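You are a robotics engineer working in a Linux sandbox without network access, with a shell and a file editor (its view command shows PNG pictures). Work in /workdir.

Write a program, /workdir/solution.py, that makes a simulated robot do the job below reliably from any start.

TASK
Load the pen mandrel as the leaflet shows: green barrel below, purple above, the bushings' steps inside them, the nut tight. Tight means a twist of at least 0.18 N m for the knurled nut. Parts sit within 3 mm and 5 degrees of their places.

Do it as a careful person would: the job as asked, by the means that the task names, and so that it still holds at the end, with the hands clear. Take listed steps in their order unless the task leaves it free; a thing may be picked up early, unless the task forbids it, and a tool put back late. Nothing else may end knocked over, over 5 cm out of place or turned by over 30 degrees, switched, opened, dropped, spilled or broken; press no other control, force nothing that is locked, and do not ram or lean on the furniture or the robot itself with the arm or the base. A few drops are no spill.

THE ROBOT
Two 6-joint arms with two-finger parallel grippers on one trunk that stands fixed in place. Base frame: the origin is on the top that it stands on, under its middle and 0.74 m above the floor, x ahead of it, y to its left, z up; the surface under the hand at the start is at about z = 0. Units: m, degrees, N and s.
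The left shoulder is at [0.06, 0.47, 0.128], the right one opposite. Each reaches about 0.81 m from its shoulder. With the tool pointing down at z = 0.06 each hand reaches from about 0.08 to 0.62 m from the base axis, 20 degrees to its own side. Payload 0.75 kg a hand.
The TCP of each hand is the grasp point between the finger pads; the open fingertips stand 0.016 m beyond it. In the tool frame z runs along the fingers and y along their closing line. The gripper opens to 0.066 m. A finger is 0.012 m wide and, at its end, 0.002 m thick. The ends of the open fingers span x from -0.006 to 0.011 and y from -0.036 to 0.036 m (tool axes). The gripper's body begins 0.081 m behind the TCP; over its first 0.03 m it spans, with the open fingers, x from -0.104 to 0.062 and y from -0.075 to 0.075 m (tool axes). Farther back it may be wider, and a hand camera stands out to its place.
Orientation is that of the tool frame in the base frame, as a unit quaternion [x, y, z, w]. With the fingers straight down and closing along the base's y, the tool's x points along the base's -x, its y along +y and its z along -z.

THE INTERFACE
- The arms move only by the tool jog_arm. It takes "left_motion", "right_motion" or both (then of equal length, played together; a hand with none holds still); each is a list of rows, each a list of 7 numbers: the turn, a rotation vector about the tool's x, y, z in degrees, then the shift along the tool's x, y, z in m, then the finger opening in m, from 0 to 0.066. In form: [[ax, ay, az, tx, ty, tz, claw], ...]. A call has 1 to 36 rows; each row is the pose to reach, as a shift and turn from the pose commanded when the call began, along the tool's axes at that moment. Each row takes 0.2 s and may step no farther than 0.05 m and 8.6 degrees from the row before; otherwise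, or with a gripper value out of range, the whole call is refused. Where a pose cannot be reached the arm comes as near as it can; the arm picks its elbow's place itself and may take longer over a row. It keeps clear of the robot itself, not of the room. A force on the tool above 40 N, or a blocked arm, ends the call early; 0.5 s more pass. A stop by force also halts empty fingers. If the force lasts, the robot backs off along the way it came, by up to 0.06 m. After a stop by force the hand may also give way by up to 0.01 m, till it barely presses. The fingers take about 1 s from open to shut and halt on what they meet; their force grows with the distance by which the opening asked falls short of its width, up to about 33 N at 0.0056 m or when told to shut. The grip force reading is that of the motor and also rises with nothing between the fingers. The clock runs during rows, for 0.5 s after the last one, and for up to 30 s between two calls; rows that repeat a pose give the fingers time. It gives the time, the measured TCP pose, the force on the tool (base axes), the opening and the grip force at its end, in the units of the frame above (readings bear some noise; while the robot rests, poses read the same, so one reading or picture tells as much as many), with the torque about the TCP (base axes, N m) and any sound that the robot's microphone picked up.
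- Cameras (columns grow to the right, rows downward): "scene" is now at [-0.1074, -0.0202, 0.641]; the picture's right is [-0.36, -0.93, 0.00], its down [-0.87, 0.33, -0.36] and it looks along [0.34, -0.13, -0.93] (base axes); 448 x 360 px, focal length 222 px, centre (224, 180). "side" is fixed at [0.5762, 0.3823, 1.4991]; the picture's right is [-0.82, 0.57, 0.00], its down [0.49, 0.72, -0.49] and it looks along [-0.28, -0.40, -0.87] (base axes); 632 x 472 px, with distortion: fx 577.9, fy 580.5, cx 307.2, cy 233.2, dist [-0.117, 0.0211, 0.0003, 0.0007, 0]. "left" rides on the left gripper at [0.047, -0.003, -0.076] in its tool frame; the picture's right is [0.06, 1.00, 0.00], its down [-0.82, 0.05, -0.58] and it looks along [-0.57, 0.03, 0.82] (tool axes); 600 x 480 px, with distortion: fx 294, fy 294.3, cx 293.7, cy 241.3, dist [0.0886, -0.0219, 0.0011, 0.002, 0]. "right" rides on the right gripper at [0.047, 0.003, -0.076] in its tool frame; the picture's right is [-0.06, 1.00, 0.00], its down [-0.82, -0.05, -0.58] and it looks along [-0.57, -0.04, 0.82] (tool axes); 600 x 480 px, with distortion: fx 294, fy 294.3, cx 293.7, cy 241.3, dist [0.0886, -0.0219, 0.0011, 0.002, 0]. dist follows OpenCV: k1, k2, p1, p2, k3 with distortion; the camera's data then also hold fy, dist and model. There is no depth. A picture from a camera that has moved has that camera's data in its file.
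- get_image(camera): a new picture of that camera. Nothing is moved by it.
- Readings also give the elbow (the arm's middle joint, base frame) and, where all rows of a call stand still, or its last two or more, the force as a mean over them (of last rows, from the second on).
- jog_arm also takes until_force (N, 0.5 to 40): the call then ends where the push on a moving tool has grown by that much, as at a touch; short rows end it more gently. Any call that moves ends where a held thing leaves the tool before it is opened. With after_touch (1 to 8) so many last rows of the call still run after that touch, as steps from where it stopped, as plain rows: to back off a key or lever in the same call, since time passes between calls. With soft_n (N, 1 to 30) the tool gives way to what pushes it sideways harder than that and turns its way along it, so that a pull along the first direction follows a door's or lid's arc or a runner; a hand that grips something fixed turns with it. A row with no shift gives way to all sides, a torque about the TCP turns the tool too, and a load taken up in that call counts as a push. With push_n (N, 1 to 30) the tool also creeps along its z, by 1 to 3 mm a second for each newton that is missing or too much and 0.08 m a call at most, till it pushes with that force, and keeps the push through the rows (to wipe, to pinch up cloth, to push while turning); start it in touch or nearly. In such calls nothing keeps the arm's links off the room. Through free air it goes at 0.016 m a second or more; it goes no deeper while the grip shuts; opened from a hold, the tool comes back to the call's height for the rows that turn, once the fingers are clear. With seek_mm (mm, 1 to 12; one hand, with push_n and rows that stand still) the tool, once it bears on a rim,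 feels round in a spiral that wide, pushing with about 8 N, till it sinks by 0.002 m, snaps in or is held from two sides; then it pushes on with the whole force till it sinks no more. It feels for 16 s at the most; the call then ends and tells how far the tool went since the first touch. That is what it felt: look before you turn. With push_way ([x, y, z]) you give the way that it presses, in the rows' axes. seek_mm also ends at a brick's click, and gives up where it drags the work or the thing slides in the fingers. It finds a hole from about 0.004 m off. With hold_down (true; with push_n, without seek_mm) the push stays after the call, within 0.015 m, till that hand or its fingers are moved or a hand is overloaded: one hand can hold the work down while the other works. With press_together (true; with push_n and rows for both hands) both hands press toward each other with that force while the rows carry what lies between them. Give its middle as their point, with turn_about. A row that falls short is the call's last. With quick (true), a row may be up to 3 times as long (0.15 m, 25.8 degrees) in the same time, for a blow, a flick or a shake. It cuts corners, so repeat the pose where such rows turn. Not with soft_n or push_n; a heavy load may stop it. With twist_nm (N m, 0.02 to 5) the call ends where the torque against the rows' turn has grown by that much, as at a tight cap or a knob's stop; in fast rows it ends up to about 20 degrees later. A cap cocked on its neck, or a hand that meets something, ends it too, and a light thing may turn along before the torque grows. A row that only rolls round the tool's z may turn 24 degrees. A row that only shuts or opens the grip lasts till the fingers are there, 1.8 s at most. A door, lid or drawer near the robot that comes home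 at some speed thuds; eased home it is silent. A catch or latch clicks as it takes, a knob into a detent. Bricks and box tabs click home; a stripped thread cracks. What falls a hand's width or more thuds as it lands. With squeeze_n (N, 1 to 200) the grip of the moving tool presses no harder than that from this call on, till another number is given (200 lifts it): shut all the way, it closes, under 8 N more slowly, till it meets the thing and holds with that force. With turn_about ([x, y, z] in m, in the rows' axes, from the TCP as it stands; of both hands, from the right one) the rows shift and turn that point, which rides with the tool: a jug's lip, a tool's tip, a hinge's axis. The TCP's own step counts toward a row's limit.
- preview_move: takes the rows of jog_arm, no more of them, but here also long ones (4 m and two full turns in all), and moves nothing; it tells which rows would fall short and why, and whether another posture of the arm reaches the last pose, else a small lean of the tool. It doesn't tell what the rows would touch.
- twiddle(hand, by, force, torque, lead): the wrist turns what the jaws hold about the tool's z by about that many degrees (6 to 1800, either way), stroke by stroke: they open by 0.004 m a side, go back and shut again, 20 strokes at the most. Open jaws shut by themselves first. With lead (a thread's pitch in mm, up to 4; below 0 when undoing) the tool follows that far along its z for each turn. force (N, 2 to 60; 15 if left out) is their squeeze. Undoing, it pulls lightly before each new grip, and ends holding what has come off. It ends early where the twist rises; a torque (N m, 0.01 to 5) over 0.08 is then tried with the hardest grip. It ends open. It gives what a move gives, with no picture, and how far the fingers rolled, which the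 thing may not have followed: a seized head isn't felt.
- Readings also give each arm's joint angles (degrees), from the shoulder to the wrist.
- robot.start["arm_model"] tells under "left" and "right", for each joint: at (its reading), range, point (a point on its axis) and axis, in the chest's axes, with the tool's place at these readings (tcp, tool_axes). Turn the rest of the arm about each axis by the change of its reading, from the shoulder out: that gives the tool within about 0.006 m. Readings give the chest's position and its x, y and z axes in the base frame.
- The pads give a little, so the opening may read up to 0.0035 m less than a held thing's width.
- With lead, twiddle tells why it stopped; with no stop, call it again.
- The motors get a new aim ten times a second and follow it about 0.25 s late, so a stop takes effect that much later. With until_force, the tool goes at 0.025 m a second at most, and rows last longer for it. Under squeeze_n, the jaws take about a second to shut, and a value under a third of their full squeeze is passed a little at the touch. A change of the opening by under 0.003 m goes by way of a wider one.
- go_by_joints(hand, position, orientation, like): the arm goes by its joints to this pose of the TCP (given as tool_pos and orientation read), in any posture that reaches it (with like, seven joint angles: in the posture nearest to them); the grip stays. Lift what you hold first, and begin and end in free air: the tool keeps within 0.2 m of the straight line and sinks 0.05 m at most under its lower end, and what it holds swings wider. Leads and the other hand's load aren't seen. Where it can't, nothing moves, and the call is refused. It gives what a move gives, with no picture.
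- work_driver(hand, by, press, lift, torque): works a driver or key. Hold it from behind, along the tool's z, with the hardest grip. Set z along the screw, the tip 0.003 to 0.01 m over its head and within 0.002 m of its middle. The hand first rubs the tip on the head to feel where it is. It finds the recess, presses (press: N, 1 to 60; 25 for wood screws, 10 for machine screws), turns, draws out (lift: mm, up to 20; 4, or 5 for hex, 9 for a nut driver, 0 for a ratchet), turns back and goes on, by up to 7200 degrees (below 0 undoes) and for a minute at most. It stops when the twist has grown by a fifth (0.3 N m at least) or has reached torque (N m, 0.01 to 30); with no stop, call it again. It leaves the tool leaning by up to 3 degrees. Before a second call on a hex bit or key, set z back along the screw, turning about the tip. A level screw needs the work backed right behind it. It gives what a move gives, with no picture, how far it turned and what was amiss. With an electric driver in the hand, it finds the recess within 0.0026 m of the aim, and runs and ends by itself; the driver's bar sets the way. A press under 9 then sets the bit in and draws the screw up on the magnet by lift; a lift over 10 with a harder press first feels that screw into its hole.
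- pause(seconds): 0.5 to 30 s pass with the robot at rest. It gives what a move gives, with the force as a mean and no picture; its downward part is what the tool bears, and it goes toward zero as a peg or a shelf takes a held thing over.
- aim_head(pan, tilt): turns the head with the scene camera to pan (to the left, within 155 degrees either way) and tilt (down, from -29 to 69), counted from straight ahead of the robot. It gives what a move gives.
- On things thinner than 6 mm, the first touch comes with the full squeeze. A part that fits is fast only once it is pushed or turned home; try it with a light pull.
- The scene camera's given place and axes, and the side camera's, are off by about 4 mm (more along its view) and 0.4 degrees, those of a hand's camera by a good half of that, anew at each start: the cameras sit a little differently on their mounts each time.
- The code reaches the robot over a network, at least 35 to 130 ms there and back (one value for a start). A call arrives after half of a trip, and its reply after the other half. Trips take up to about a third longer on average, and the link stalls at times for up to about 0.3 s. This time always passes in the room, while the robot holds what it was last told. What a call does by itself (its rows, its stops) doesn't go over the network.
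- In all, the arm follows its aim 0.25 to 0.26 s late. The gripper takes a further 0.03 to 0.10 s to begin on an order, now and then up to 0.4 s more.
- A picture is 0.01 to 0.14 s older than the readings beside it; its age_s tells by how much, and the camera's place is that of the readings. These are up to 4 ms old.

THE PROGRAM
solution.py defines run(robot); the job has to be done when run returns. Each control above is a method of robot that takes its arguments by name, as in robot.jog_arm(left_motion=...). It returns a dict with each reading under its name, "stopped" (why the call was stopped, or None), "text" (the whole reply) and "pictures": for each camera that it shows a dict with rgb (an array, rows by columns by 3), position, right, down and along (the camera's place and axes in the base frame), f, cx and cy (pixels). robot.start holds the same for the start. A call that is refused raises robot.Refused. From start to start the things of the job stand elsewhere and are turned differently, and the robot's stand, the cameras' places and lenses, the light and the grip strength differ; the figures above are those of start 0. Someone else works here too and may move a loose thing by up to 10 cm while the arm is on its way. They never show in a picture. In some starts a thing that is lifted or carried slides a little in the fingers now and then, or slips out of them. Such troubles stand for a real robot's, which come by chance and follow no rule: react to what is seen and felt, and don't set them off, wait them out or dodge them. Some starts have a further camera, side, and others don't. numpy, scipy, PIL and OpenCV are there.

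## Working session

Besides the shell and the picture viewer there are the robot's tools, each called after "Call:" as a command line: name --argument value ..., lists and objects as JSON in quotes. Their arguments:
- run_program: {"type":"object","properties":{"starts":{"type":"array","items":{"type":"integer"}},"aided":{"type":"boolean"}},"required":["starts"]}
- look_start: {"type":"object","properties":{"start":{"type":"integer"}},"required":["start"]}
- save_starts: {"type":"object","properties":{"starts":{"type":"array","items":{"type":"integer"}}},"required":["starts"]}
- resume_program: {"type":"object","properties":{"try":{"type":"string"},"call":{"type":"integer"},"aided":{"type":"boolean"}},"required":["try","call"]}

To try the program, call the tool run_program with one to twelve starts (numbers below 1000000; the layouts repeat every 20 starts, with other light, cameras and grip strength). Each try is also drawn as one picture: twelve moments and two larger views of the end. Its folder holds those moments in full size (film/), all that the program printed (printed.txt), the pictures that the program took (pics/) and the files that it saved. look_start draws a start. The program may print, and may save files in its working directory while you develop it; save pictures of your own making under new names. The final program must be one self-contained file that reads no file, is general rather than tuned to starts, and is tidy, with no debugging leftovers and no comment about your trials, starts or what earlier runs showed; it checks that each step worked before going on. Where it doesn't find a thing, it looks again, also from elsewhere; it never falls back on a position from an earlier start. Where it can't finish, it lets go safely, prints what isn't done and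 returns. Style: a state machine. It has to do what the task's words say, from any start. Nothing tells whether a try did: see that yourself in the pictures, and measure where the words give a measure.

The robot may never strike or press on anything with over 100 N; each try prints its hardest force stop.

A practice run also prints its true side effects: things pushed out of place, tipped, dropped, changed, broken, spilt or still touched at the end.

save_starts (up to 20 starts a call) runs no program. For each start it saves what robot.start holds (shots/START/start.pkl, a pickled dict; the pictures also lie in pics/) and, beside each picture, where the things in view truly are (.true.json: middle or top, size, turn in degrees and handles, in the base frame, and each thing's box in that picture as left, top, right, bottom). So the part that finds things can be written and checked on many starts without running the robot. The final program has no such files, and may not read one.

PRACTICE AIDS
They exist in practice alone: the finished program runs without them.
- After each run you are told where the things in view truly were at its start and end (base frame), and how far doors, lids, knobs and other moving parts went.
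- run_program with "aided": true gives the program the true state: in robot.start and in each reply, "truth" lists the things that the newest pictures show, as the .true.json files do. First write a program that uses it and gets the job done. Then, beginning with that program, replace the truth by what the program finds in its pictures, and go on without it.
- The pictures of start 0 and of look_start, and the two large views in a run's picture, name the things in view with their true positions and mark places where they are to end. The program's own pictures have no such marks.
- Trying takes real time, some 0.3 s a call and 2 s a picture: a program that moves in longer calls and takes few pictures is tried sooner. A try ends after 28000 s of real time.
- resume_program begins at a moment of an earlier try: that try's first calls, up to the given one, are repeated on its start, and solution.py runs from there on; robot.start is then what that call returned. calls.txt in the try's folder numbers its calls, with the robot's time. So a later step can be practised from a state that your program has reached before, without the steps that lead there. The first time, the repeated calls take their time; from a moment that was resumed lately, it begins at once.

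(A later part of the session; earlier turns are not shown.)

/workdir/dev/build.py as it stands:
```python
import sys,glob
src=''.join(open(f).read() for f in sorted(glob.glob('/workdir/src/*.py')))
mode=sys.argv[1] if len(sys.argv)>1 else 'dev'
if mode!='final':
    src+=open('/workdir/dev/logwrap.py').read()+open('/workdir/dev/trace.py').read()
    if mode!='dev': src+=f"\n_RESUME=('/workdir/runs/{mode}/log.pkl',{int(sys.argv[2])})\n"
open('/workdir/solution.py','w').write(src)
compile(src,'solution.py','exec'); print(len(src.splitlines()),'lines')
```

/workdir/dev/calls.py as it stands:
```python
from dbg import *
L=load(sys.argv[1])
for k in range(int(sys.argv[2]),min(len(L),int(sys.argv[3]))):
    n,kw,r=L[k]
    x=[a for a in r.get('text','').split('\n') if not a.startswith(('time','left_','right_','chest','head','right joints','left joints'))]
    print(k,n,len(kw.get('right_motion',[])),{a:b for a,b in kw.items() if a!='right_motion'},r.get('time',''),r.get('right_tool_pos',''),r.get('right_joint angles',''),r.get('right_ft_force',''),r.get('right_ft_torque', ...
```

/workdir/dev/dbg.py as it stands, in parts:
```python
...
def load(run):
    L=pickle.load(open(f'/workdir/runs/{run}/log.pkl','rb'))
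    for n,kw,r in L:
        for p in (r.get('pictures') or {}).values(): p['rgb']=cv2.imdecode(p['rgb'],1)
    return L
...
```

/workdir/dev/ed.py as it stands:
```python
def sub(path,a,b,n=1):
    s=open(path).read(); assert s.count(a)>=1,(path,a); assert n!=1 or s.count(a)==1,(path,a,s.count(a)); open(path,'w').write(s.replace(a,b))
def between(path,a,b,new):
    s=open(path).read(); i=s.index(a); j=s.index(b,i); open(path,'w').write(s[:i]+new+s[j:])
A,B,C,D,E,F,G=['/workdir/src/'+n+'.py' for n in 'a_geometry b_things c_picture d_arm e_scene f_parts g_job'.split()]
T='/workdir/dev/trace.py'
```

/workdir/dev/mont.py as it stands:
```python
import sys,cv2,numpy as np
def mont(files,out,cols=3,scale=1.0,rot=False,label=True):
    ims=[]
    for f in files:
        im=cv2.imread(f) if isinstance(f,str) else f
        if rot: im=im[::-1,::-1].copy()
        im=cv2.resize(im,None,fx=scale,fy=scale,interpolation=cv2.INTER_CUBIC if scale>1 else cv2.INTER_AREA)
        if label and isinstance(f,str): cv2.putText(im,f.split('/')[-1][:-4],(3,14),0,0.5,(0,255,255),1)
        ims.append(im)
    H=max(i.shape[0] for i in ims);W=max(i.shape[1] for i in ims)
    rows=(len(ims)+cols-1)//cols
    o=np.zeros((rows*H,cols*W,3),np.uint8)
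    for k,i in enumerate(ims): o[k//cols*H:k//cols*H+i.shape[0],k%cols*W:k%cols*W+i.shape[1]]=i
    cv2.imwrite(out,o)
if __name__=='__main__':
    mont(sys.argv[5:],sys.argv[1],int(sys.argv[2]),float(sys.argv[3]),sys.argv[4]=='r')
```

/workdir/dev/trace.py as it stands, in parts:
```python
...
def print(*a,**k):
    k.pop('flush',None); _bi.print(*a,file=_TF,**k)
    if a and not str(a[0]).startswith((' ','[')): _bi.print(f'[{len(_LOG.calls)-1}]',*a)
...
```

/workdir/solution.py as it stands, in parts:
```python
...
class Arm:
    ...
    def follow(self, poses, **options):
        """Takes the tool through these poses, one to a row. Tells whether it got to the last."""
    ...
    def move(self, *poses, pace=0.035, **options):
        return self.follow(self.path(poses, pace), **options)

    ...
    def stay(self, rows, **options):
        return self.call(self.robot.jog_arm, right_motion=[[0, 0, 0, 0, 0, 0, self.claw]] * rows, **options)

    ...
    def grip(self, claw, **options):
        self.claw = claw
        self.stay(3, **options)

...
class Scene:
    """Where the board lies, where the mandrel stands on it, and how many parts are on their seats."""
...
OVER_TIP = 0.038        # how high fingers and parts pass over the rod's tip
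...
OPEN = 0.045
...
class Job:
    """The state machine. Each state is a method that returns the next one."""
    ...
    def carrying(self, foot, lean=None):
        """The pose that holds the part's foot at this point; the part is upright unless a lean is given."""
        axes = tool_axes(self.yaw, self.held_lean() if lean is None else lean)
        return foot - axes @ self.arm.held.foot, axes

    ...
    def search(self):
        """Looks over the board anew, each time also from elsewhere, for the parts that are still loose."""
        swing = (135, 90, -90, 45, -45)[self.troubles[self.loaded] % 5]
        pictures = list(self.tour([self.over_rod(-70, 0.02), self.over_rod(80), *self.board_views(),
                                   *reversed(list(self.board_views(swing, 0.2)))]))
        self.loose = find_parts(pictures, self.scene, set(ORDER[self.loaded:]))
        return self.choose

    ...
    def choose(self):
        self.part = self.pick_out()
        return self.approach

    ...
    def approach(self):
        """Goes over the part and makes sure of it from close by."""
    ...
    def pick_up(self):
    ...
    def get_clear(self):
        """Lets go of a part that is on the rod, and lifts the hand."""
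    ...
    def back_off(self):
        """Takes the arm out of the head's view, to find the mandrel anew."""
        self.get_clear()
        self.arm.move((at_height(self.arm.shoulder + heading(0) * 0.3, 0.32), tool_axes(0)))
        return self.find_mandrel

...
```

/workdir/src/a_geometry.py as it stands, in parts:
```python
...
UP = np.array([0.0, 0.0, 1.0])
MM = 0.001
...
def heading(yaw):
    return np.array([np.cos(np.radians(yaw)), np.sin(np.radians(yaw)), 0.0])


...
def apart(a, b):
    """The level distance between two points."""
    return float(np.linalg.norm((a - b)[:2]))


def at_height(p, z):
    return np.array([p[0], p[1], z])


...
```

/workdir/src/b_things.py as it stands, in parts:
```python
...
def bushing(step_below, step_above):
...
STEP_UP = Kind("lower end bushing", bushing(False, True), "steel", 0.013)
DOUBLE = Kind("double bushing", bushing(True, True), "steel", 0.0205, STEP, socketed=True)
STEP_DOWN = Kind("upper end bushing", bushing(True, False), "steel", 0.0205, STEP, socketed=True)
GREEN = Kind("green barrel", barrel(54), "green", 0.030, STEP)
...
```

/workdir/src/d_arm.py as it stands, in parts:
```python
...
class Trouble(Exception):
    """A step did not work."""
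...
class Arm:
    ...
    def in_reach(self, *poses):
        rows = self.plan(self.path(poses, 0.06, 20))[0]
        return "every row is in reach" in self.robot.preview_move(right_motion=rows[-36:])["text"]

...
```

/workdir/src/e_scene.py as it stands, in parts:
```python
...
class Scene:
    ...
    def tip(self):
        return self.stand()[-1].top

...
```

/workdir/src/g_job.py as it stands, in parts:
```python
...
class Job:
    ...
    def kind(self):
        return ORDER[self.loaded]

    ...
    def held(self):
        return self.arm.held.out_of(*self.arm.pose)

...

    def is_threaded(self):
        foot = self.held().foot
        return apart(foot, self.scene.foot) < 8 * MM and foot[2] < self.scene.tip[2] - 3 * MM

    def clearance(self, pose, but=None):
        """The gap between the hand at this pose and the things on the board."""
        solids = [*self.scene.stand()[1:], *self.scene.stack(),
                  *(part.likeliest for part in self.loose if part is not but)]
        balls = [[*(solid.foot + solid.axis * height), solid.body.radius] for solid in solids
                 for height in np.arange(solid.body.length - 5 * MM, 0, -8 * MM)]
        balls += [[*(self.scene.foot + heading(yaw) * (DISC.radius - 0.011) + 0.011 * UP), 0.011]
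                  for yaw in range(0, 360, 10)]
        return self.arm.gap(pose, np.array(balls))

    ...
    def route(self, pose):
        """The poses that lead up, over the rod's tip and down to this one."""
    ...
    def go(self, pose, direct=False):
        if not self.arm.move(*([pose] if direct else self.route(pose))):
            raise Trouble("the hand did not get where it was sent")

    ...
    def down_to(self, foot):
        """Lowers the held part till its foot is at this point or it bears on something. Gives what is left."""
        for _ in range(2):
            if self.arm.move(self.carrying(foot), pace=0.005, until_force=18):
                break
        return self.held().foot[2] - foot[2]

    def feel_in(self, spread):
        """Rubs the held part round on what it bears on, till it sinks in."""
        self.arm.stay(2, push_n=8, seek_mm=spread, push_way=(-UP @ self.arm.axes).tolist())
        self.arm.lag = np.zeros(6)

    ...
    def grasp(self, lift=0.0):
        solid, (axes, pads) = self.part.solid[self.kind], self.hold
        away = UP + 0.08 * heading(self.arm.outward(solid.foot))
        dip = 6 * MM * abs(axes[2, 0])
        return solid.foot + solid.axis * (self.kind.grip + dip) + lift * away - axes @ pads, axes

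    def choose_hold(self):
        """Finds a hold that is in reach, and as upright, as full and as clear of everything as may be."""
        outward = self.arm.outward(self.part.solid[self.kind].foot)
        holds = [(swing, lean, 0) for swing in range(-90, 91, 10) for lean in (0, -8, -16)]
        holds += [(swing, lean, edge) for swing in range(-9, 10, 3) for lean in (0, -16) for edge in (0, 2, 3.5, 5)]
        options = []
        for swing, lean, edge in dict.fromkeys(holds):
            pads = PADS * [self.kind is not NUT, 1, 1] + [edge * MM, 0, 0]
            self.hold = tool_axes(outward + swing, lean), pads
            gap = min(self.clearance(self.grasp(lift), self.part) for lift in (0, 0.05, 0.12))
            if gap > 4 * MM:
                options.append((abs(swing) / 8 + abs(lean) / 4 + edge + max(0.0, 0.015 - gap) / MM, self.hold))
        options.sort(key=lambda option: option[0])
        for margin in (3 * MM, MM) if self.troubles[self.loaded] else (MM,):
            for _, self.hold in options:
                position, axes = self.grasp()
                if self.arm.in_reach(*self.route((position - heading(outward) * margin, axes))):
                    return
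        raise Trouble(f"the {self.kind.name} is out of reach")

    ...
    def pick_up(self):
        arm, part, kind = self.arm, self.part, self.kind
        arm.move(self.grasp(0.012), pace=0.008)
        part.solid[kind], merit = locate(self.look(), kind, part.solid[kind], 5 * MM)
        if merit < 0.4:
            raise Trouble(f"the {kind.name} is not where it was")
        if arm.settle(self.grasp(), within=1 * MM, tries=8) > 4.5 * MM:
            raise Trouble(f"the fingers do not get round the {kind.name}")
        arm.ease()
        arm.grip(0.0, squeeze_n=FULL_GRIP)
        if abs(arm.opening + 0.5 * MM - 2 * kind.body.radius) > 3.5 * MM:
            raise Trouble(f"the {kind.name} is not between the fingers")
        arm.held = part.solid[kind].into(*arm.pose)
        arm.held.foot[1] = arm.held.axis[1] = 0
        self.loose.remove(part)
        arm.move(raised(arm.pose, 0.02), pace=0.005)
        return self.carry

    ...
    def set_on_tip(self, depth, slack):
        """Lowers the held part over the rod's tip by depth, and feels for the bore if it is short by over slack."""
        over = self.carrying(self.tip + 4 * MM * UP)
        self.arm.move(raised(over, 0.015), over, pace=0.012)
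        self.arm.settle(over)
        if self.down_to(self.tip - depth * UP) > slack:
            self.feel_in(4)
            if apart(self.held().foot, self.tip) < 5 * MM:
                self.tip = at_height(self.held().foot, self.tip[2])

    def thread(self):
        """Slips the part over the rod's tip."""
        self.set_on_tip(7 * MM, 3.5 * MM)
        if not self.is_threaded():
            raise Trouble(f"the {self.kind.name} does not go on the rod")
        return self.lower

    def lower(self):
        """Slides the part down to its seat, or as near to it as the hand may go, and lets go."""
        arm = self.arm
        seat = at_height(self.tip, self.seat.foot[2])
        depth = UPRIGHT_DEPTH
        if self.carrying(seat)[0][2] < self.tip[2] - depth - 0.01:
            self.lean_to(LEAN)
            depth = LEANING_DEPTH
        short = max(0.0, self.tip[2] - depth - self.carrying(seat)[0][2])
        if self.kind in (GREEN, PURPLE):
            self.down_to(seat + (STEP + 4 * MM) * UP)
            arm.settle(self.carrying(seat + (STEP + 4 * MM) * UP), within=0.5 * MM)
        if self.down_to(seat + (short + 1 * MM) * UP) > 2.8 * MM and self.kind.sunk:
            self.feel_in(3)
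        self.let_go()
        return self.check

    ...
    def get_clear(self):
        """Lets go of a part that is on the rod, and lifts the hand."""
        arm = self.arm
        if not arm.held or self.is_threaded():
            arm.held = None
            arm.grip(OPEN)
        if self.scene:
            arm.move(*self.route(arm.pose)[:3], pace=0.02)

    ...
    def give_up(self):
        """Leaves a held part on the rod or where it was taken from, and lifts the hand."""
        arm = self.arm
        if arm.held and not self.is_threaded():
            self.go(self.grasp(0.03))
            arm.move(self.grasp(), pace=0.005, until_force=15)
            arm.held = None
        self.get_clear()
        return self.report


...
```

```bash
cd /workdir/dev; python calls.py 017_start62 108 120 | cut -c1-330; python - <<'E'
from dbg import *
import numpy as np
np.set_printoptions(precision=3,suppress=True,linewidth=200)
L=load('017_start62')
print(np.array(L[117][1]['right_motion']))
print(L[117][2]['text'][:1500])
E
grep -n -B3 -A22 "start_nut" ../runs/017_start49/trace.txt | cut -c1-250; grep -n -A16 "start_nut" ../runs/017_start61/trace.txt | cut -c1-250 | head -40
```

```text
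108 get_image 0 {'camera': 'right'}      
109 jog_arm 5 {} 186.7 [0.2348, -0.3654, 0.0605] [28.6, -19.0, 0.0, 143.8, 2.9, 55.7, -1.6] [0.1, 0.2, 3.5] [-0.05, 0.18, -0.02] []
110 get_image 0 {'camera': 'right'}      
111 jog_arm 1 {} 187.8 [0.2352, -0.3662, 0.0511] [28.6, -17.7, 0.0, 144.9, 2.6, 53.1, -1.0] [0.5, 0.3, 3.9] [-0.02, 0.19, -0.06] []
112 jog_arm 1 {} 188.6 [0.2353, -0.3671, 0.0497] [28.5, -17.9, 0.0, 145.4, 2.4, 52.4, -1.0] [5.2, 3.6, 0.8] [-0.07, 0.19, -0.01] []
113 jog_arm 3 {'squeeze_n': 200} 190.3 [0.2351, -0.3672, 0.0496] [28.5, -18.0, 0.0, 145.5, 2.4, 52.3, -1.0] [2.4, 1.9, 0.5] [0.09, -0.07, -0.05] []
114 jog_arm 5 {} 191.9 [0.2359, -0.367, 0.0694] [28.5, -20.8, 0.0, 143.2, 2.3, 57.3, -1.0] [0.5, 0.6, -5.9] [0.17, -0.11, -0.05] []
115 jog_arm 17 {} 196.0 [0.1961, -0.2281, 0.3092] [59.4, -13.8, 0.0, 89.3, 1.8, 104.2, -0.6] [-2.8, -4.5, -5.6] [-0.07, 0.13, 0.01] []
116 get_image 0 {'camera': 'right'}      
117 jog_arm 17 {} 203.2 [0.2367, -0.363, 0.0794] [28.5, -21.4, 0.0, 141.5, 3.2, 59.8, -1.8] [0.7, 0.2, -2.8] [0.05, -0.06, -0.02] ['heard: thud', 'stopped in row 17 (right hand): the held thing left the tool; the commanded pose is now the measured one']
118 jog_arm 3 {} 205.0 [0.2367, -0.363, 0.0794] [28.5, -21.4, 0.0, 141.5, 3.2, 59.8, -1.8] [1.1, 0.4, -1.1] [0.03, -0.01, 0.02] []
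119 jog_arm 12 {} 208.0 [0.2356, -0.3629, 0.2876] [28.4, -27.7, 0.0, 105.0, 3.2, 102.8, -1.0] [-3.5, -2.3, -5.1] [-0.03, -0.16, -0.01] []
[[-0.     0.    -0.    -0.    -0.    -0.     0.   ]
 [ 0.     0.    -0.002  0.     0.     0.     0.   ]
 [ 0.     0.117  0.023  0.     0.    -0.001  0.   ]
 [-0.124  0.246  6.48   0.026 -0.02   0.     0.   ]
 [-0.257  0.122 12.545  0.046 -0.04  -0.     0.   ]
 [-0.397 -0.04  18.606  0.065 -0.061 -0.001  0.   ]
 [-0.538 -0.241 24.267  0.085 -0.081 -0.001  0.   ]
 [-0.676 -0.479 30.331  0.104 -0.102 -0.002  0.   ]
 [-0.272 -0.9   30.653  0.103 -0.105  0.03   0.   ]
 [-0.301 -0.913 30.873  0.103 -0.106  0.062  0.   ]
 [-0.308 -0.919 31.1    0.104 -0.106  0.094  0.   ]
 [-0.525 -0.243 31.366  0.103 -0.108  0.128  0.   ]
 [-0.74  -0.312 31.676  0.104 -0.108  0.16   0.   ]
 [-0.678 -0.298 31.972  0.104 -0.109  0.191  0.   ]
 [-0.601 -0.276 32.155  0.105 -0.109  0.21   0.   ]
 [-0.508 -0.251 32.333  0.105 -0.11   0.229  0.   ]
 [-0.507 -0.248 32.335  0.105 -0.11   0.229  0.   ]]
time: 203.2
left_tool_pos: [0.3952, 0.4697, 0.2031]
left_orientation: [0.001, 1.0, 0.003, -0.005]
left_ft_force: [-0.3, -0.3, -0.5]
left_ft_torque: [0.04, 0.01, -0.02]
left_opening: 0.0659
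left_grasp_force: 0.1
left_joint angles: [0.3, -4.0, 0.0, 99.5, -0.3, 85.2, 0.1]
left_elbow: [0.0984, 0.4688, 0.4303]
right_tool_pos: [0.2367, -0.363, 0.0794]
right_orientation: [-0.247, 0.969, 0.024, -0.003]
right_ft_force: [0.7, 0.2, -2.8]
right_ft_torque: [0.05, -0.06, -0.02]
right_opening: 0.0
right_grasp_force: 19.8
right_joint angles: [28.5, -21.4, 0.0, 141.5, 3.2, 59.8, -1.8]
right_elbow: [0.0115, -0.4961, 0.429]
right joints allow a turn about the tool's z of: [170.0, -170.0]
chest position: [-0.0002, 0.0002, 0.128]
chest axes: [[1.0, 0.0, 0.0], [0.0, 1.0, 0.0], [0.0, 0.0, 1.0]]
head pan, tilt: [-19.7, 59.9]
heard: thud
stopped in row 17 (right hand): the held thing left the tool; the commanded pose is now the measured one
265-      held 0.68 foot by [ 0.   0.  -0.4] axis [7.8 0. ] -> [ 8.1 -0.1]
266-      rod [ 0.1 -0.3  0.  -0.1  0.1 -0.4] agr 0.81
267-      truth: [ 0.2  -0.23] yaw -90.0 black spacer [0.0, 0.0] z[0.21, 0.23] t0; green pen barrel [0.0, 0.0] z[0.084, 0.138] t0; double bushing [0.0, 0.0] z[0.131, 0.159] t0; purple pen barrel [0.0, 0.0] z[0.152, 0.196] t0; end bushing [0.0, 0.0] z
268:[315] t=470.2 start_nut knurled nut
269-      settle True [-0.2  0.   0.  -0.4 -0.1 -0.4]
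270-   [321] {'until_force': 18} p [ 0.1945 -0.2343  0.2586] f [4.0, 6.5, 11.8] tz 0.03 w 0.027 
271-      down_to 0.2340 left 4.2
272-[321] t=478.3 feel_in knurled nut
273-   [322] {'push_n': 8, 'seek_mm': 4} p [ 0.1943 -0.2345  0.2512] f [5.8, 9.2, 11.8] tz -0.01 w 0.0259 ['the right tool went since the first touch: [0.0001, -0.0004, -0.0073]']
274-[324] t=501.9 run_down knurled nut
275-      settle False [-0.1  0.4 -0.1  1.4  3.5 -0.4]
276-      locate knurled nut 0.66 by [ 2.  -0.9  0.1]
277-      settle True [-0.  -0.2 -0.3  2.5 -0.   1.3]
278-      locate knurled nut 0.60 by [-0.2 -2.9  0.9]
279-      settle True [ 0.1  0.2  0.1 -0.1  1.4  0.5]
280-   [339] {'squeeze_n': 15} p [ 0.1963 -0.2373  0.2534] f [4.0, 4.2, 3.2] tz 0.03 w 0.0274 
281-      r_read 0.2828 [  60.4  -17.   103.5    1.8   90.4 -150.4]
282-      took [ 0.1968 -0.2361  0.235 ] [('k', [0.202, -0.233, 0.244], -167.0, 0), ('m', [0.203, -0.233, 0.126], -94.0, 0)]
283-   [340] {'twist_nm': 0.1} p [ 0.1976 -0.2381  0.2529] f [2.5, 1.9, 0.9] tz 0.09 w 0.0274 
284-      rolled True j7 137 0.09 0.0274
285-[341] t=531.1 run_down knurled nut
286-      settle True [ 0.2  0.2 -0.   0.7  0.5  1.9]
287-      locate knurled nut 0.58 by [-0.6 -0.8  1. ]
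288-      settle True [ 0.   0.1 -0.3  1.1 -0.9  1.5]
289-      locate knurled nut 0.60 by [-0.1 -0.4  1.4]
290-      settle True [0.1 0.1 0.2 0.3 1.5 0.4]
281:  TEST start_nut
282:[310] t=529.3 start_nut knurled nut
283-      settle True [ 0.4 -0.2 -0.1 -0.4  0.3 -0.6]
284-   [313] {'until_force': 18} p [ 0.205  -0.2273  0.2566] f [4.6, 6.6, 7.1] tz 0.01 w 0.0266 
285-      down_to 0.2340 left 3.3
286-[313] t=535.1 feel_in knurled nut
287-   [314] {'push_n': 8, 'seek_mm': 4} p [ 0.2079 -0.2206  0.2439] f [1.4, 1.3, 1.5] tz 0.03 w 0.0256 ['the right tool went since the first touch: [0.0028, 0.0069, -0.0129]', 'stopped in row 2 (right hand): it sank and bears again, or is held from 
288-   [316] {} p [ 0.2095 -0.2324  0.2439] f [-3.0, -5.4, -2.8] tz 0.04 w 0.0445 ['heard: thud']
289-[316] t=551.7 run_down knurled nut
290-      settle True [-0.6 -0.1  0.3 -0.5 -0.3 -0.5]
291-      locate knurled nut 0.16 by [-5.3 -7.2  0. ]
292-the nut is not on the rod's tip
293-[321] t=560.5 recover knurled nut
294-[321] t=560.5 get_clear knurled nut
295-[323] t=563.6 take_stock knurled nut
296-      rod [-0.2  0.2  0.   0.6  1.9  0.3] agr 0.83
297-      truth: [ 0.201 -0.229] yaw -90.0 black spacer [0.0, 0.0] z[0.21, 0.23] t0; end bushing [-1.0, 0.0] z[0.07, 0.091] t0; green pen barrel [0.0, 0.0] z[0.084, 0.138] t0; double bushing [-1.0, 0.0] z[0.131, 0.159] t0; purple pen barrel [0.0, 0.0
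298-      rise knurled nut None
--
363:[508] t=834.7 start_nut knurled nut
364-      settle True [ 0.1  0.1 -0.  -0.3  0.8 -0.6]
365-   [515] {'until_force': 18} p [ 0.2046 -0.2272  0.2548] f [3.1, 4.5, 11.1] tz 0.02 w 0.0259 
366-      down_to 0.2340 left 1.1
367-[517] t=850.9 run_down knurled nut
368-      settle True [-0.2 -0.1  0.2  0.1  0.4  0.3]
369-      locate knurled nut 0.67 by [0.5 0.5 0.7]
370-      settle True [-0.3 -0.1 -0.1  0.3  0.4  0.3]
371-      locate knurled nut 0.61 by [-0.2  0.9  0.7]
372-      settle True [ 0.  -0.   0.2  0.   0.3 -0.1]
373-   [532] {'squeeze_n': 15} p [ 0.2042 -0.2286  0.2548] f [-1.2, -4.0, 0.2] tz 0.0 w 0.0274 
374-      r_read 0.2803 [  58.9  -14.9  100.9    0.8   94.5 -146.9]
375-      took [ 0.2035 -0.2284  0.235 ] [('k', [0.201, -0.229, 0.244], 48.0, 0), ('m', [0.201, -0.229, 0.126], -90.0, 0)]
376-   [533] {'twist_nm': 0.1} p [ 0.2032 -0.2281  0.2541] f [-1.5, -1.2, -0.4] tz 0.05 w 0.0274 
377-      rolled True j7 140 0.05 0.0274
378-  TEST run_down
379-test: nut
```

```bash
cd /workdir && for d in runs/016_start* runs/017_start*; do echo -n "${d:5}: "; awk '/\] t=.* pick_up (upper|double)/{f=1} f&&/settle/{s=$0} f&&/locate/{l=$0} f&&/squeeze_n/{sub(/.*settle [A-Za-z]* /,"",s); n=split(s,a," "); match($0,/p \[[^]]*\]/); p=substr($0,RSTART,RLENGTH); m=split(p,b," "); sub(/.*by/,"",l); k=split(l,c," "); printf "dz %s z %s locz %s w %s | ", a[n], b[m], c[k], $NF; f=0}' $d/trace.txt; echo; done; echo; for d in runs/016_start* runs/017_start*; do echo -n "${d:5}: "; awk '/\] t=.* lean_to /{f=1} f&&/down_to/{printf "%s ", $NF; f=0}' $d/trace.txt; echo -n " | holds: "; grep "hold swing" $d/trace.txt | awk '{printf "%s/%s/%s ", $3,$5,$7}'; echo; done
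```

```text
016_start40: dz -1.1] z 0.0441] locz 0.2] w 0.0149 | dz 1.3] z ] locz 0.2] w 0.0145 | 
016_start41: dz 0.4] z 0.0434] locz 0.4] w 0.0147 | dz 0.4] z 0.0429] locz 0.2] w 0.0147 | 
016_start42: dz ] z 0.0439] locz 0.2] w 0.015 | dz 0.4] z 0.0421] locz -0.1] w 0.0145 | 
016_start43: dz -1.7] z 0.0435] locz 0.7] w 0.0149 | dz -0.1] z ] locz -0.1] w 0.0147 | 
016_start44: dz -3.5] z 0.0469] locz 0.4] w 0.0149 | dz -0.6] z 0.0431] locz ] w 0.0146 | 
016_start45: dz -1.5] z 0.0448] locz 0.1] w 0.0148 | dz 0.8] z 0.0425] locz 0.1] w 0.0147 | 
016_start46: dz 1.3] z 0.0425] locz 0.5] w 0.0149 | dz 2.4] z 0.0407] locz 0.4] w 0.0325 | dz ] z 0.0418] locz 0.2] w 0.0147 | 
016_start47: dz 0.1] z 0.0445] locz 0.3] w 0.0151 | dz 0.6] z 0.0415] locz 0.3] w 0.0152 | 
016_start48: dz 0.8] z 0.0424] locz 0.2] w 0.0145 | dz 1.5] z 0.0416] locz ] w 0.0147 | 
016_start50: dz 0.1] z 0.0433] locz -0.1] w 0.0147 | dz -0.5] z 0.0436] locz -0.2] w 0.015 | 
016_start52: dz 0.9] z 0.0436] locz ] w N'] | dz -0.3] z 0.0425] locz 0.1] w N'] | 
016_start54: dz 1.2] z 0.0433] locz 0.2] w 0.0148 | dz -0.3] z 0.0437] locz 0.2] w 0.0148 | 
017_start0: dz 0.2] z ] locz 0.3] w 0.015 | dz 1.1] z 0.0405] locz -0.2] w 0.0147 | 
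017_start1: dz 0.2] z 0.0439] locz 0.1] w 0.0148 | dz 0.5] z 0.0429] locz -0.2] w 0.0149 | 
017_start2: dz 0.5] z ] locz ] w 0.0148 | dz -0.4] z 0.0444] locz -0.2] w 0.0146 | 
017_start49: dz ] z 0.0462] locz 0.3] w 0.0146 | dz -0.2] z 0.0418] locz -0.6] w 0.0324 | dz -0.6] z 0.0427] locz -0.4] w 0.0149 | 
017_start51: dz ] z 0.0432] locz 0.5] w 0.0152 | dz 0.2] z 0.0433] locz 0.1] w 0.0148 | 
017_start53: dz -1.3] z ] locz 0.1] w 0.0147 | dz -0.5] z 0.0437] locz -0.2] w 0.0147 | 
017_start55: dz -0.4] z 0.0428] locz 0.3] w 0.0151 | dz -0.1] z 0.0441] locz -0.1] w 0.0145 | 
017_start57: dz ] z 0.0448] locz 0.2] w 0.0148 | dz 0.4] z 0.0429] locz -0.2] w 0.0152 | 
017_start59: dz -0.7] z 0.0472] locz 0.1] w 0.0147 | dz 0.2] z 0.0425] locz ] w 0.0146 | 
017_start60: dz 1.4] z 0.0416] locz 0.3] w 0.0147 | dz 1.1] z 0.0418] locz 0.1] w 0.0148 | 
017_start61: dz 2.1] z 0.0417] locz 0.1] w 0.0149 | dz -0.2] z 0.0452] locz ] w 0.0148 | 
017_start62: 

016_start40: -5.9 0.3 0.1  | holds: -30/0/0.0 9/-16/0.0 0/0/0.0 0/0/0.0 0/0/0.0 0/0/0.0 0/0/0.0 6/0/-3.0 
016_start41: -5.1 -1.9 -0.7  | holds: -30/0/0.0 0/-16/0.0 0/0/0.0 -0/0/0.0 0/0/0.0 0/0/0.0 0/0/0.0 0/0/-3.0 
016_start42: 1.2 -0.2 0.3  | holds: -30/0/0.0 3/-16/0.0 0/0/0.0 0/0/0.0 0/0/0.0 0/0/0.0 0/0/0.0 0/-8/-3.0 
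016_start43: -3.9 -1.3 -1.4  | holds: -30/0/0.0 0/-16/0.0 0/0/0.0 0/0/0.0 0/0/0.0 0/0/0.0 0/0/0.0 0/0/-3.0 
016_start44: 0.8 -3.6 1.1  | holds: -30/0/0.0 3/-16/0.0 0/0/0.0 0/0/0.0 0/0/0.0 0/0/0.0 0/0/0.0 -0/0/-3.0 
016_start45: 0.6 2.0 0.4  | holds: -50/-16/0.0 9/-16/3.5 0/0/0.0 0/0/0.0 0/0/0.0 0/0/0.0 0/0/0.0 6/0/-3.0 
016_start46: -3.6 -3.4 0.3  | holds: -40/0/0.0 -6/-16/0.0 0/0/0.0 0/0/0.0 0/0/0.0 0/0/0.0 0/0/0.0 0/0/0.0 0/-8/-3.0 
016_start47: 1.2 2.2 -0.6  | holds: -30/0/0.0 0/-16/0.0 0/0/0.0 0/0/0.0 0/0/0.0 0/0/0.0 0/0/0.0 0/0/-3.0 
016_start48: 0.8 0.5 1.1  | holds: -30/0/0.0 3/-16/0.0 -0/0/0.0 0/0/0.0 0/0/0.0 0/0/0.0 0/0/0.0 -0/0/-3.0 
016_start50: 1.1 2.0 -0.5  | holds: -30/0/0.0 -9/-16/0.0 0/0/0.0 0/0/0.0 0/0/0.0 0/0/0.0 0/0/0.0 -3/0/-3.0 
016_start52: 0.0 -5.4 -1.0  | holds: -30/0/0.0 -3/-16/0.0 0/-8/0.0 0/0/0.0 -0/0/0.0 0/0/0.0 0/0/0.0 0/0/0.0 -0/0/-3.0 
016_start54: -0.3 -0.4 0.5  | holds: -30/0/0.0 -3/-16/0.0 0/0/0.0 0/0/0.0 0/0/0.0 0/0/0.0 -0/0/0.0 0/-8/-3.0 
017_start0: -1.2 0.2 -0.2  | holds: -40/-8/0.0 3/-16/0.0 0/0/0.0 0/0/0.0 0/0/0.0 0/0/0.0 0/0/0.0 3/0/-3.0 
017_start1: -1.2 0.3 -0.2  | holds: -30/0/0.0 3/-16/0.0 -0/0/0.0 0/0/0.0 0/0/0.0 -0/0/0.0 0/0/0.0 0/0/-3.0 
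017_start2: -0.3 -3.9 -0.7  | holds: -30/0/0.0 3/-16/0.0 0/0/0.0 0/0/0.0 0/0/0.0 -0/0/0.0 0/0/0.0 -0/-8/-3.0 
017_start49: -5.5 2.8 -1.2  | holds: -50/-16/0.0 3/-16/0.0 0/0/0.0 0/0/0.0 0/0/0.0 0/0/0.0 0/0/0.0 0/0/0.0 0/-8/-3.0 
017_start51: 1.6 0.4 2.0  | holds: -40/0/0.0 -3/-16/2.0 0/0/0.0 0/0/0.0 0/0/0.0 -0/0/0.0 0/0/0.0 0/0/-3.0 
017_start53: 1.0 -1.7 -1.3  | holds: -30/0/0.0 -3/-16/0.0 0/0/0.0 0/0/0.0 0/0/0.0 0/0/0.0 0/0/0.0 0/0/-3.0 
017_start55: 0.8 -4.1 -1.4  | holds: -30/0/0.0 0/-8/0.0 3/-16/0.0 0/0/0.0 0/0/0.0 0/0/0.0 0/0/0.0 0/0/0.0 0/-8/-3.0 
017_start57: -3.0 1.5 0.6  | holds: -30/0/0.0 -3/-16/0.0 0/0/0.0 0/0/0.0 -0/0/0.0 0/0/0.0 0/0/0.0 0/0/-3.0 
017_start59: 0.2 1.0 -0.3  | holds: -30/0/0.0 3/-16/0.0 0/0/0.0 0/0/0.0 0/0/0.0 0/0/0.0 0/0/0.0 -0/0/-3.0 
017_start60: 0.2 -1.9 0.7  | holds: -40/-8/0.0 6/-16/0.0 0/0/0.0 0/0/0.0 0/0/0.0 0/0/0.0 0/0/0.0 3/0/-3.0 
017_start61: -0.9 0.3 0.2 1.0  | holds: -30/0/0.0 3/-16/0.0 0/0/0.0 0/0/0.0 0/0/0.0 0/0/0.0 0/0/0.0 0/0/0.0 3/0/-3.0 90/-16/-3.0 
017_start62: 1.1 0.0  | holds: -30/0/0.0 0/-16/0.0 0/0/0.0 
```

```bash
cd /workdir && grep -n -A14 "hold swing 0 lean -8" runs/017_start55/trace.txt | head -24 | cut -c1-330;  grep -n -A14 "hold swing -3 lean -16" runs/016_start52/trace.txt | head -24 | cut -c1-330; grep -n -A10 "hold swing 0 lean -8" runs/016_start52/trace.txt | head -24 | cut -c1-330
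```

```text
55:      hold swing 0 lean -8 edge 0.0
56-      locate lower end bushing 0.73 by [0.3 1.1 0.1]
57-      locate upper end bushing 0.49 by [ 0.2  0.5 -0.4]
58-      locate double bushing 0.62 by [ 0.5 -3.  -0.7]
59-      locate black spacer 0.56 by [ 1.6  1.7 -0.1]
60-[64] t=131.5 pick_up lower end bushing
61-      locate lower end bushing 0.67 by [ 0.1 -0.4 -0.2]
62-   [67] {} p [ 0.1735 -0.3984  0.0403] f [1.2, 0.7, 3.6] tz -0.04 w 0.0455 ["right hand out of reach, approached as far as the arm can: row 1 (row 1: the arm would meet the robot's body; short by 0.006 m and 0.0 degrees)"]
63-      settle False [-0.1  0.2  0.3 -1.  -0.1 -6. ]
64-the fingers do not get round the lower end bushing
65-[67] t=136.0 recover lower end bushing
66-[67] t=136.0 get_clear lower end bushing
67-[69] t=140.8 take_stock lower end bushing
68-      rod [ 0.1 -0.2 -0.  -0.2 -0.7  0. ] agr 0.84
69-      truth: [ 0.2  -0.23] yaw -90.0 black spacer [0.0, 0.0] z[0.05, 0.07] t0
--
262:      hold swing 0 lean -8 edge -3.0
263-      locate knurled nut 0.66 by [-0.1  0.5  0.8]
264-      locate double bushing 0.34 by [-8.8 -6.8  0.4]
265-      locate upper end bushing 0.37 by [-6.2 -7.4  0.2]
266-      locate lower end bushing 0.33 by [ 3.9  5.1 -0.2]
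267-[308] t=498.7 pick_up knurled nut
268-      locate knurled nut 0.59 by [ 0.9 -0.6 -1.4]
269-      settle True [-0.1 -0.1 -0.4  0.4 -0.4  0.2]
55:      hold swing -3 lean -16 edge 0.0
56-      locate lower end bushing 0.78 by [ 1.4  0.8 -0.5]
57-      locate upper end bushing 0.60 by [ 0.6 -0.6 -0.3]
58-      locate double bushing 0.62 by [ 0.3  0.2 -0.3]
59-      locate black spacer 0.63 by [1.7 3.8 0.1]
60-[83] t=141.4 pick_up lower end bushing
61-      locate lower end bushing 0.69 by [ 0.6  0.2 -0.4]
62-      settle True [ 0.  -0.1  0.2  0.5 -0.7 -0.4]
63-   [90] {'squeeze_n': 200} p [ 0.1672 -0.3959  0.0327] f [-3.1, 4.1, 6.0] tz -0.1 w 0.025 ['stops so far: 1, the hardest at 40 N', 'stopped in row 1 (right hand): the force on the tool passed its limit at 40 N (the readings are from after the stop); the commanded pose is now the measured one']
64-      r_read 0.1274 [ 32.9 -17.1 151.4   1.5  60.5  -2. ]
65-the lower end bushing is not between the fingers
66-[90] t=149.1 recover lower end bushing
67-[90] t=149.1 get_clear lower end bushing
68-   [91] {} p [ 0.1693 -0.3988  0.0327] f [1.9, 1.5, 1.0] tz -0.04 w 0.0452 ['stops so far: 1, the hardest at 40 N']
69-   [92] {} p [ 0.2022 -0.376   0.2894] f [-3.6, -3.2, -5.2] tz -0.03 w 0.0452 ['stops so far: 1, the hardest at 40 N']
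97:      hold swing 0 lean -8 edge 0.0
98-   [134] {} p [ 0.1693 -0.3951  0.0809] f [0.5, 0.2, 4.3] tz 0.03 w 0.045 ['stops so far: 1, the hardest at 40 N']
99-      locate lower end bushing 0.64 by [ 0.5  0.9 -0.4]
100-      locate upper end bushing 0.54 by [-0.6 -0.  -0.2]
101-      locate double bushing 0.54 by [-1.1 -0.6 -0.3]
102-      locate black spacer 0.54 by [ 0.   0.8 -0.2]
103-[135] t=226.6 pick_up lower end bushing
104-   [136] {} p [ 0.1653 -0.3987  0.0435] f [1.1, 0.8, 4.3] tz -0.05 w 0.045 ["right hand out of reach, approached as far as the arm can: row 5 (row 5: the arm would meet the robot's body; short by 0.008 m and 0.0 degrees)", 'stops so far: 1, the hardest at 40 N']
105-      locate lower end bushing 0.67 by [0.4 0.4 0.5]
106-   [138] {} p [ 0.1652 -0.399   0.0433] f [0.2, 0.1, 4.0] tz -0.03 w 0.045 ["right hand out of reach, approached as far as the arm can: row 1 (row 1: the arm would meet the robot's body; short by 0.013 m and 1.0 degrees)", 'stops so far: 1, the hardest at 40 N']
107-      settle False [-0.1 -0.2 -0.2  1.4  0.9 -9.8]
```

```bash
cd /workdir/dev && python - <<'E'
from ed import *
sub(B,'''bushing(True, True), "steel", 0.0205,''','''bushing(True, True), "steel", 0.022,''')
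sub(B,'''bushing(True, False), "steel", 0.0205,''','''bushing(True, False), "steel", 0.022,''')
between(G,'''    def is_threaded(self):''','''    def clearance(self''','')
between(G,'''            if gap > 4 * MM:
''','''        raise Trouble(f"the {self.kind.name} is out of reach")''','''            if gap > 4 * MM:
                cost = abs(swing) / 8 + abs(lean) / 4 + edge + max(0.0, 0.015 - gap) / MM
                options += [(cost, 3 * MM, self.hold), (cost + 2.5 + 5 * self.troubles[self.loaded], MM, self.hold)]
        for _, margin, self.hold in sorted(options, key=lambda option: option[0]):
            position, axes = self.grasp()
            if self.arm.in_reach(*self.route((position - heading(outward) * margin, axes))):
                return
''')
sub(G,'''        self.loose.remove(part)
''','''        self.loose.remove(part)
        self.placed = None
''')
between(G,'''            self.feel_in(4)
''','''    def lower(self):''','''            self.feel_in(4)
            foot = self.held().foot
            if apart(foot, self.tip) > 5 * MM or foot[2] > self.tip[2] - depth + slack:
                raise Trouble(f"the {self.kind.name} does not find the rod's tip")
            self.tip = at_height(foot, self.tip[2])

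    def thread(self):
        """Slips the part over the rod's tip."""
        self.set_on_tip(7 * MM, 3.5 * MM)
        if self.down_to(self.tip - 0.018 * UP) > 6 * MM:
            raise Trouble(f"the {self.kind.name} does not go on the rod")
        self.placed = self.held()
        return self.lower

''')
sub(G,'''        if not arm.held or self.is_threaded():
''','''        if not arm.held or self.placed:
''')
sub(G,'''        if arm.held and not self.is_threaded():
            self.go(self.grasp(0.03))
''','''        if arm.held and not self.placed:
            self.go(self.grasp(0.06))
''')
E
cd ..; grep -h -A1 "feel_in" runs/016_start*/trace.txt runs/017_start*/trace.txt | grep "seek_mm': 4" | sed 's/.*first touch: //' | cut -c1-120
```

```text
[-0.0017, -0.0023, -0.0834]']
[0.0, 0.0005, -0.0342]', 'stopped in row 2 (right hand): it sank and bears again, or is held from two sides; the command
[-0.0003, -0.0008, -0.0819]']
[-0.0009, -0.0012, -0.0624]']
   [105] {'push_n': 8, 'seek_mm': 4} p [ 0.2066 -0.2262  0.1732] f [0.8, -1.5, 2.2] tz -0.02 w 0.0146 
[-0.0012, -0.0012, -0.0827]']
   [42] {'push_n': 8, 'seek_mm': 4} p [ 0.1923 -0.2248  0.1721] f [-3.0, -3.1, 4.7] tz 0.01 w 0.0176 
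[0.0003, 0.0008, -0.0809]']
[0.0015, 0.0031, -0.0824]']
[-0.0007, -0.0014, -0.0839]', 'stops so far: 1, the hardest at 40 N']
[0.001, -0.0005, -0.0008]', 'stops so far: 1, the hardest at 40 N']
[-0.0004, 0.003, -0.0147]', 'stopped in row 2 (right hand): it sank and bears again, or is held from two sides; the comm
[-0.0015, -0.0012, -0.0808]']
[-0.0001, -0.0001, -0.0092]', 'stopped in row 2 (right hand): it sank and bears again, or is held from two sides; the co
[-0.0008, -0.0002, -0.0816]']
[0.0001, -0.0004, -0.0073]']
[-0.0016, -0.0019, -0.0815]']
[0.0028, 0.0069, -0.0129]', 'stopped in row 2 (right hand): it sank and bears again, or is held from two sides; the comm
```

```bash
cd /workdir/dev && python - <<'E'
from ed import *
sub(G,'''        if self.down_to(self.tip - 0.018 * UP) > 6 * MM:
''','''        deeper = self.tip - 0.018 * UP
        if self.held().foot[2] > deeper[2] and self.down_to(deeper) > 6 * MM:
''')
E
cat > /tmp/tail_drop.py <<'E'

import os
_START=int(os.getcwd().split('start')[-1]) if 'start' in os.getcwd() else 0
def _dropall(job):
    A=job.arm; frac={70:.1,71:.35,72:.6,73:.85}[_START]
    stack=Scene.stack; Scene.stack=lambda s:[]
    for k in range(8):
        job.scene.loaded=k
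        try:
            job.choose()
            for _ in range(3):
                if job.approach()==job.pick_up: break
                job.choose()
            job.pick_up()
            path=A.path(job.route(job.carrying(job.scene.tip+OVER_TIP*UP,0)),.02)
            A.follow(path[:max(1,int(len(path)*frac))])
            print('      DROP',job.kind.name,A.position)
            A.held=None; A.grip(OPEN); A.stay(10)
            A.move(*job.route(A.pose)[:3])
        except Trouble as t:
            print('trouble',t); job.get_clear()
    job.scene.loaded=0
    job.search()
    job.back_off()
    job.robot.get_image(camera='scene')
    return None
if _START in(70,71,72,73):
    _sv=Job.survey
    def _survey(job):
        _sv(job); return lambda:_dropall(job)
    Job.survey=_survey
E
cd .. && python dev/build.py dev && cat /tmp/tail_drop.py >> solution.py && python -c "import solution" && rm -f trace.txt
```

```text
1584 lines
```

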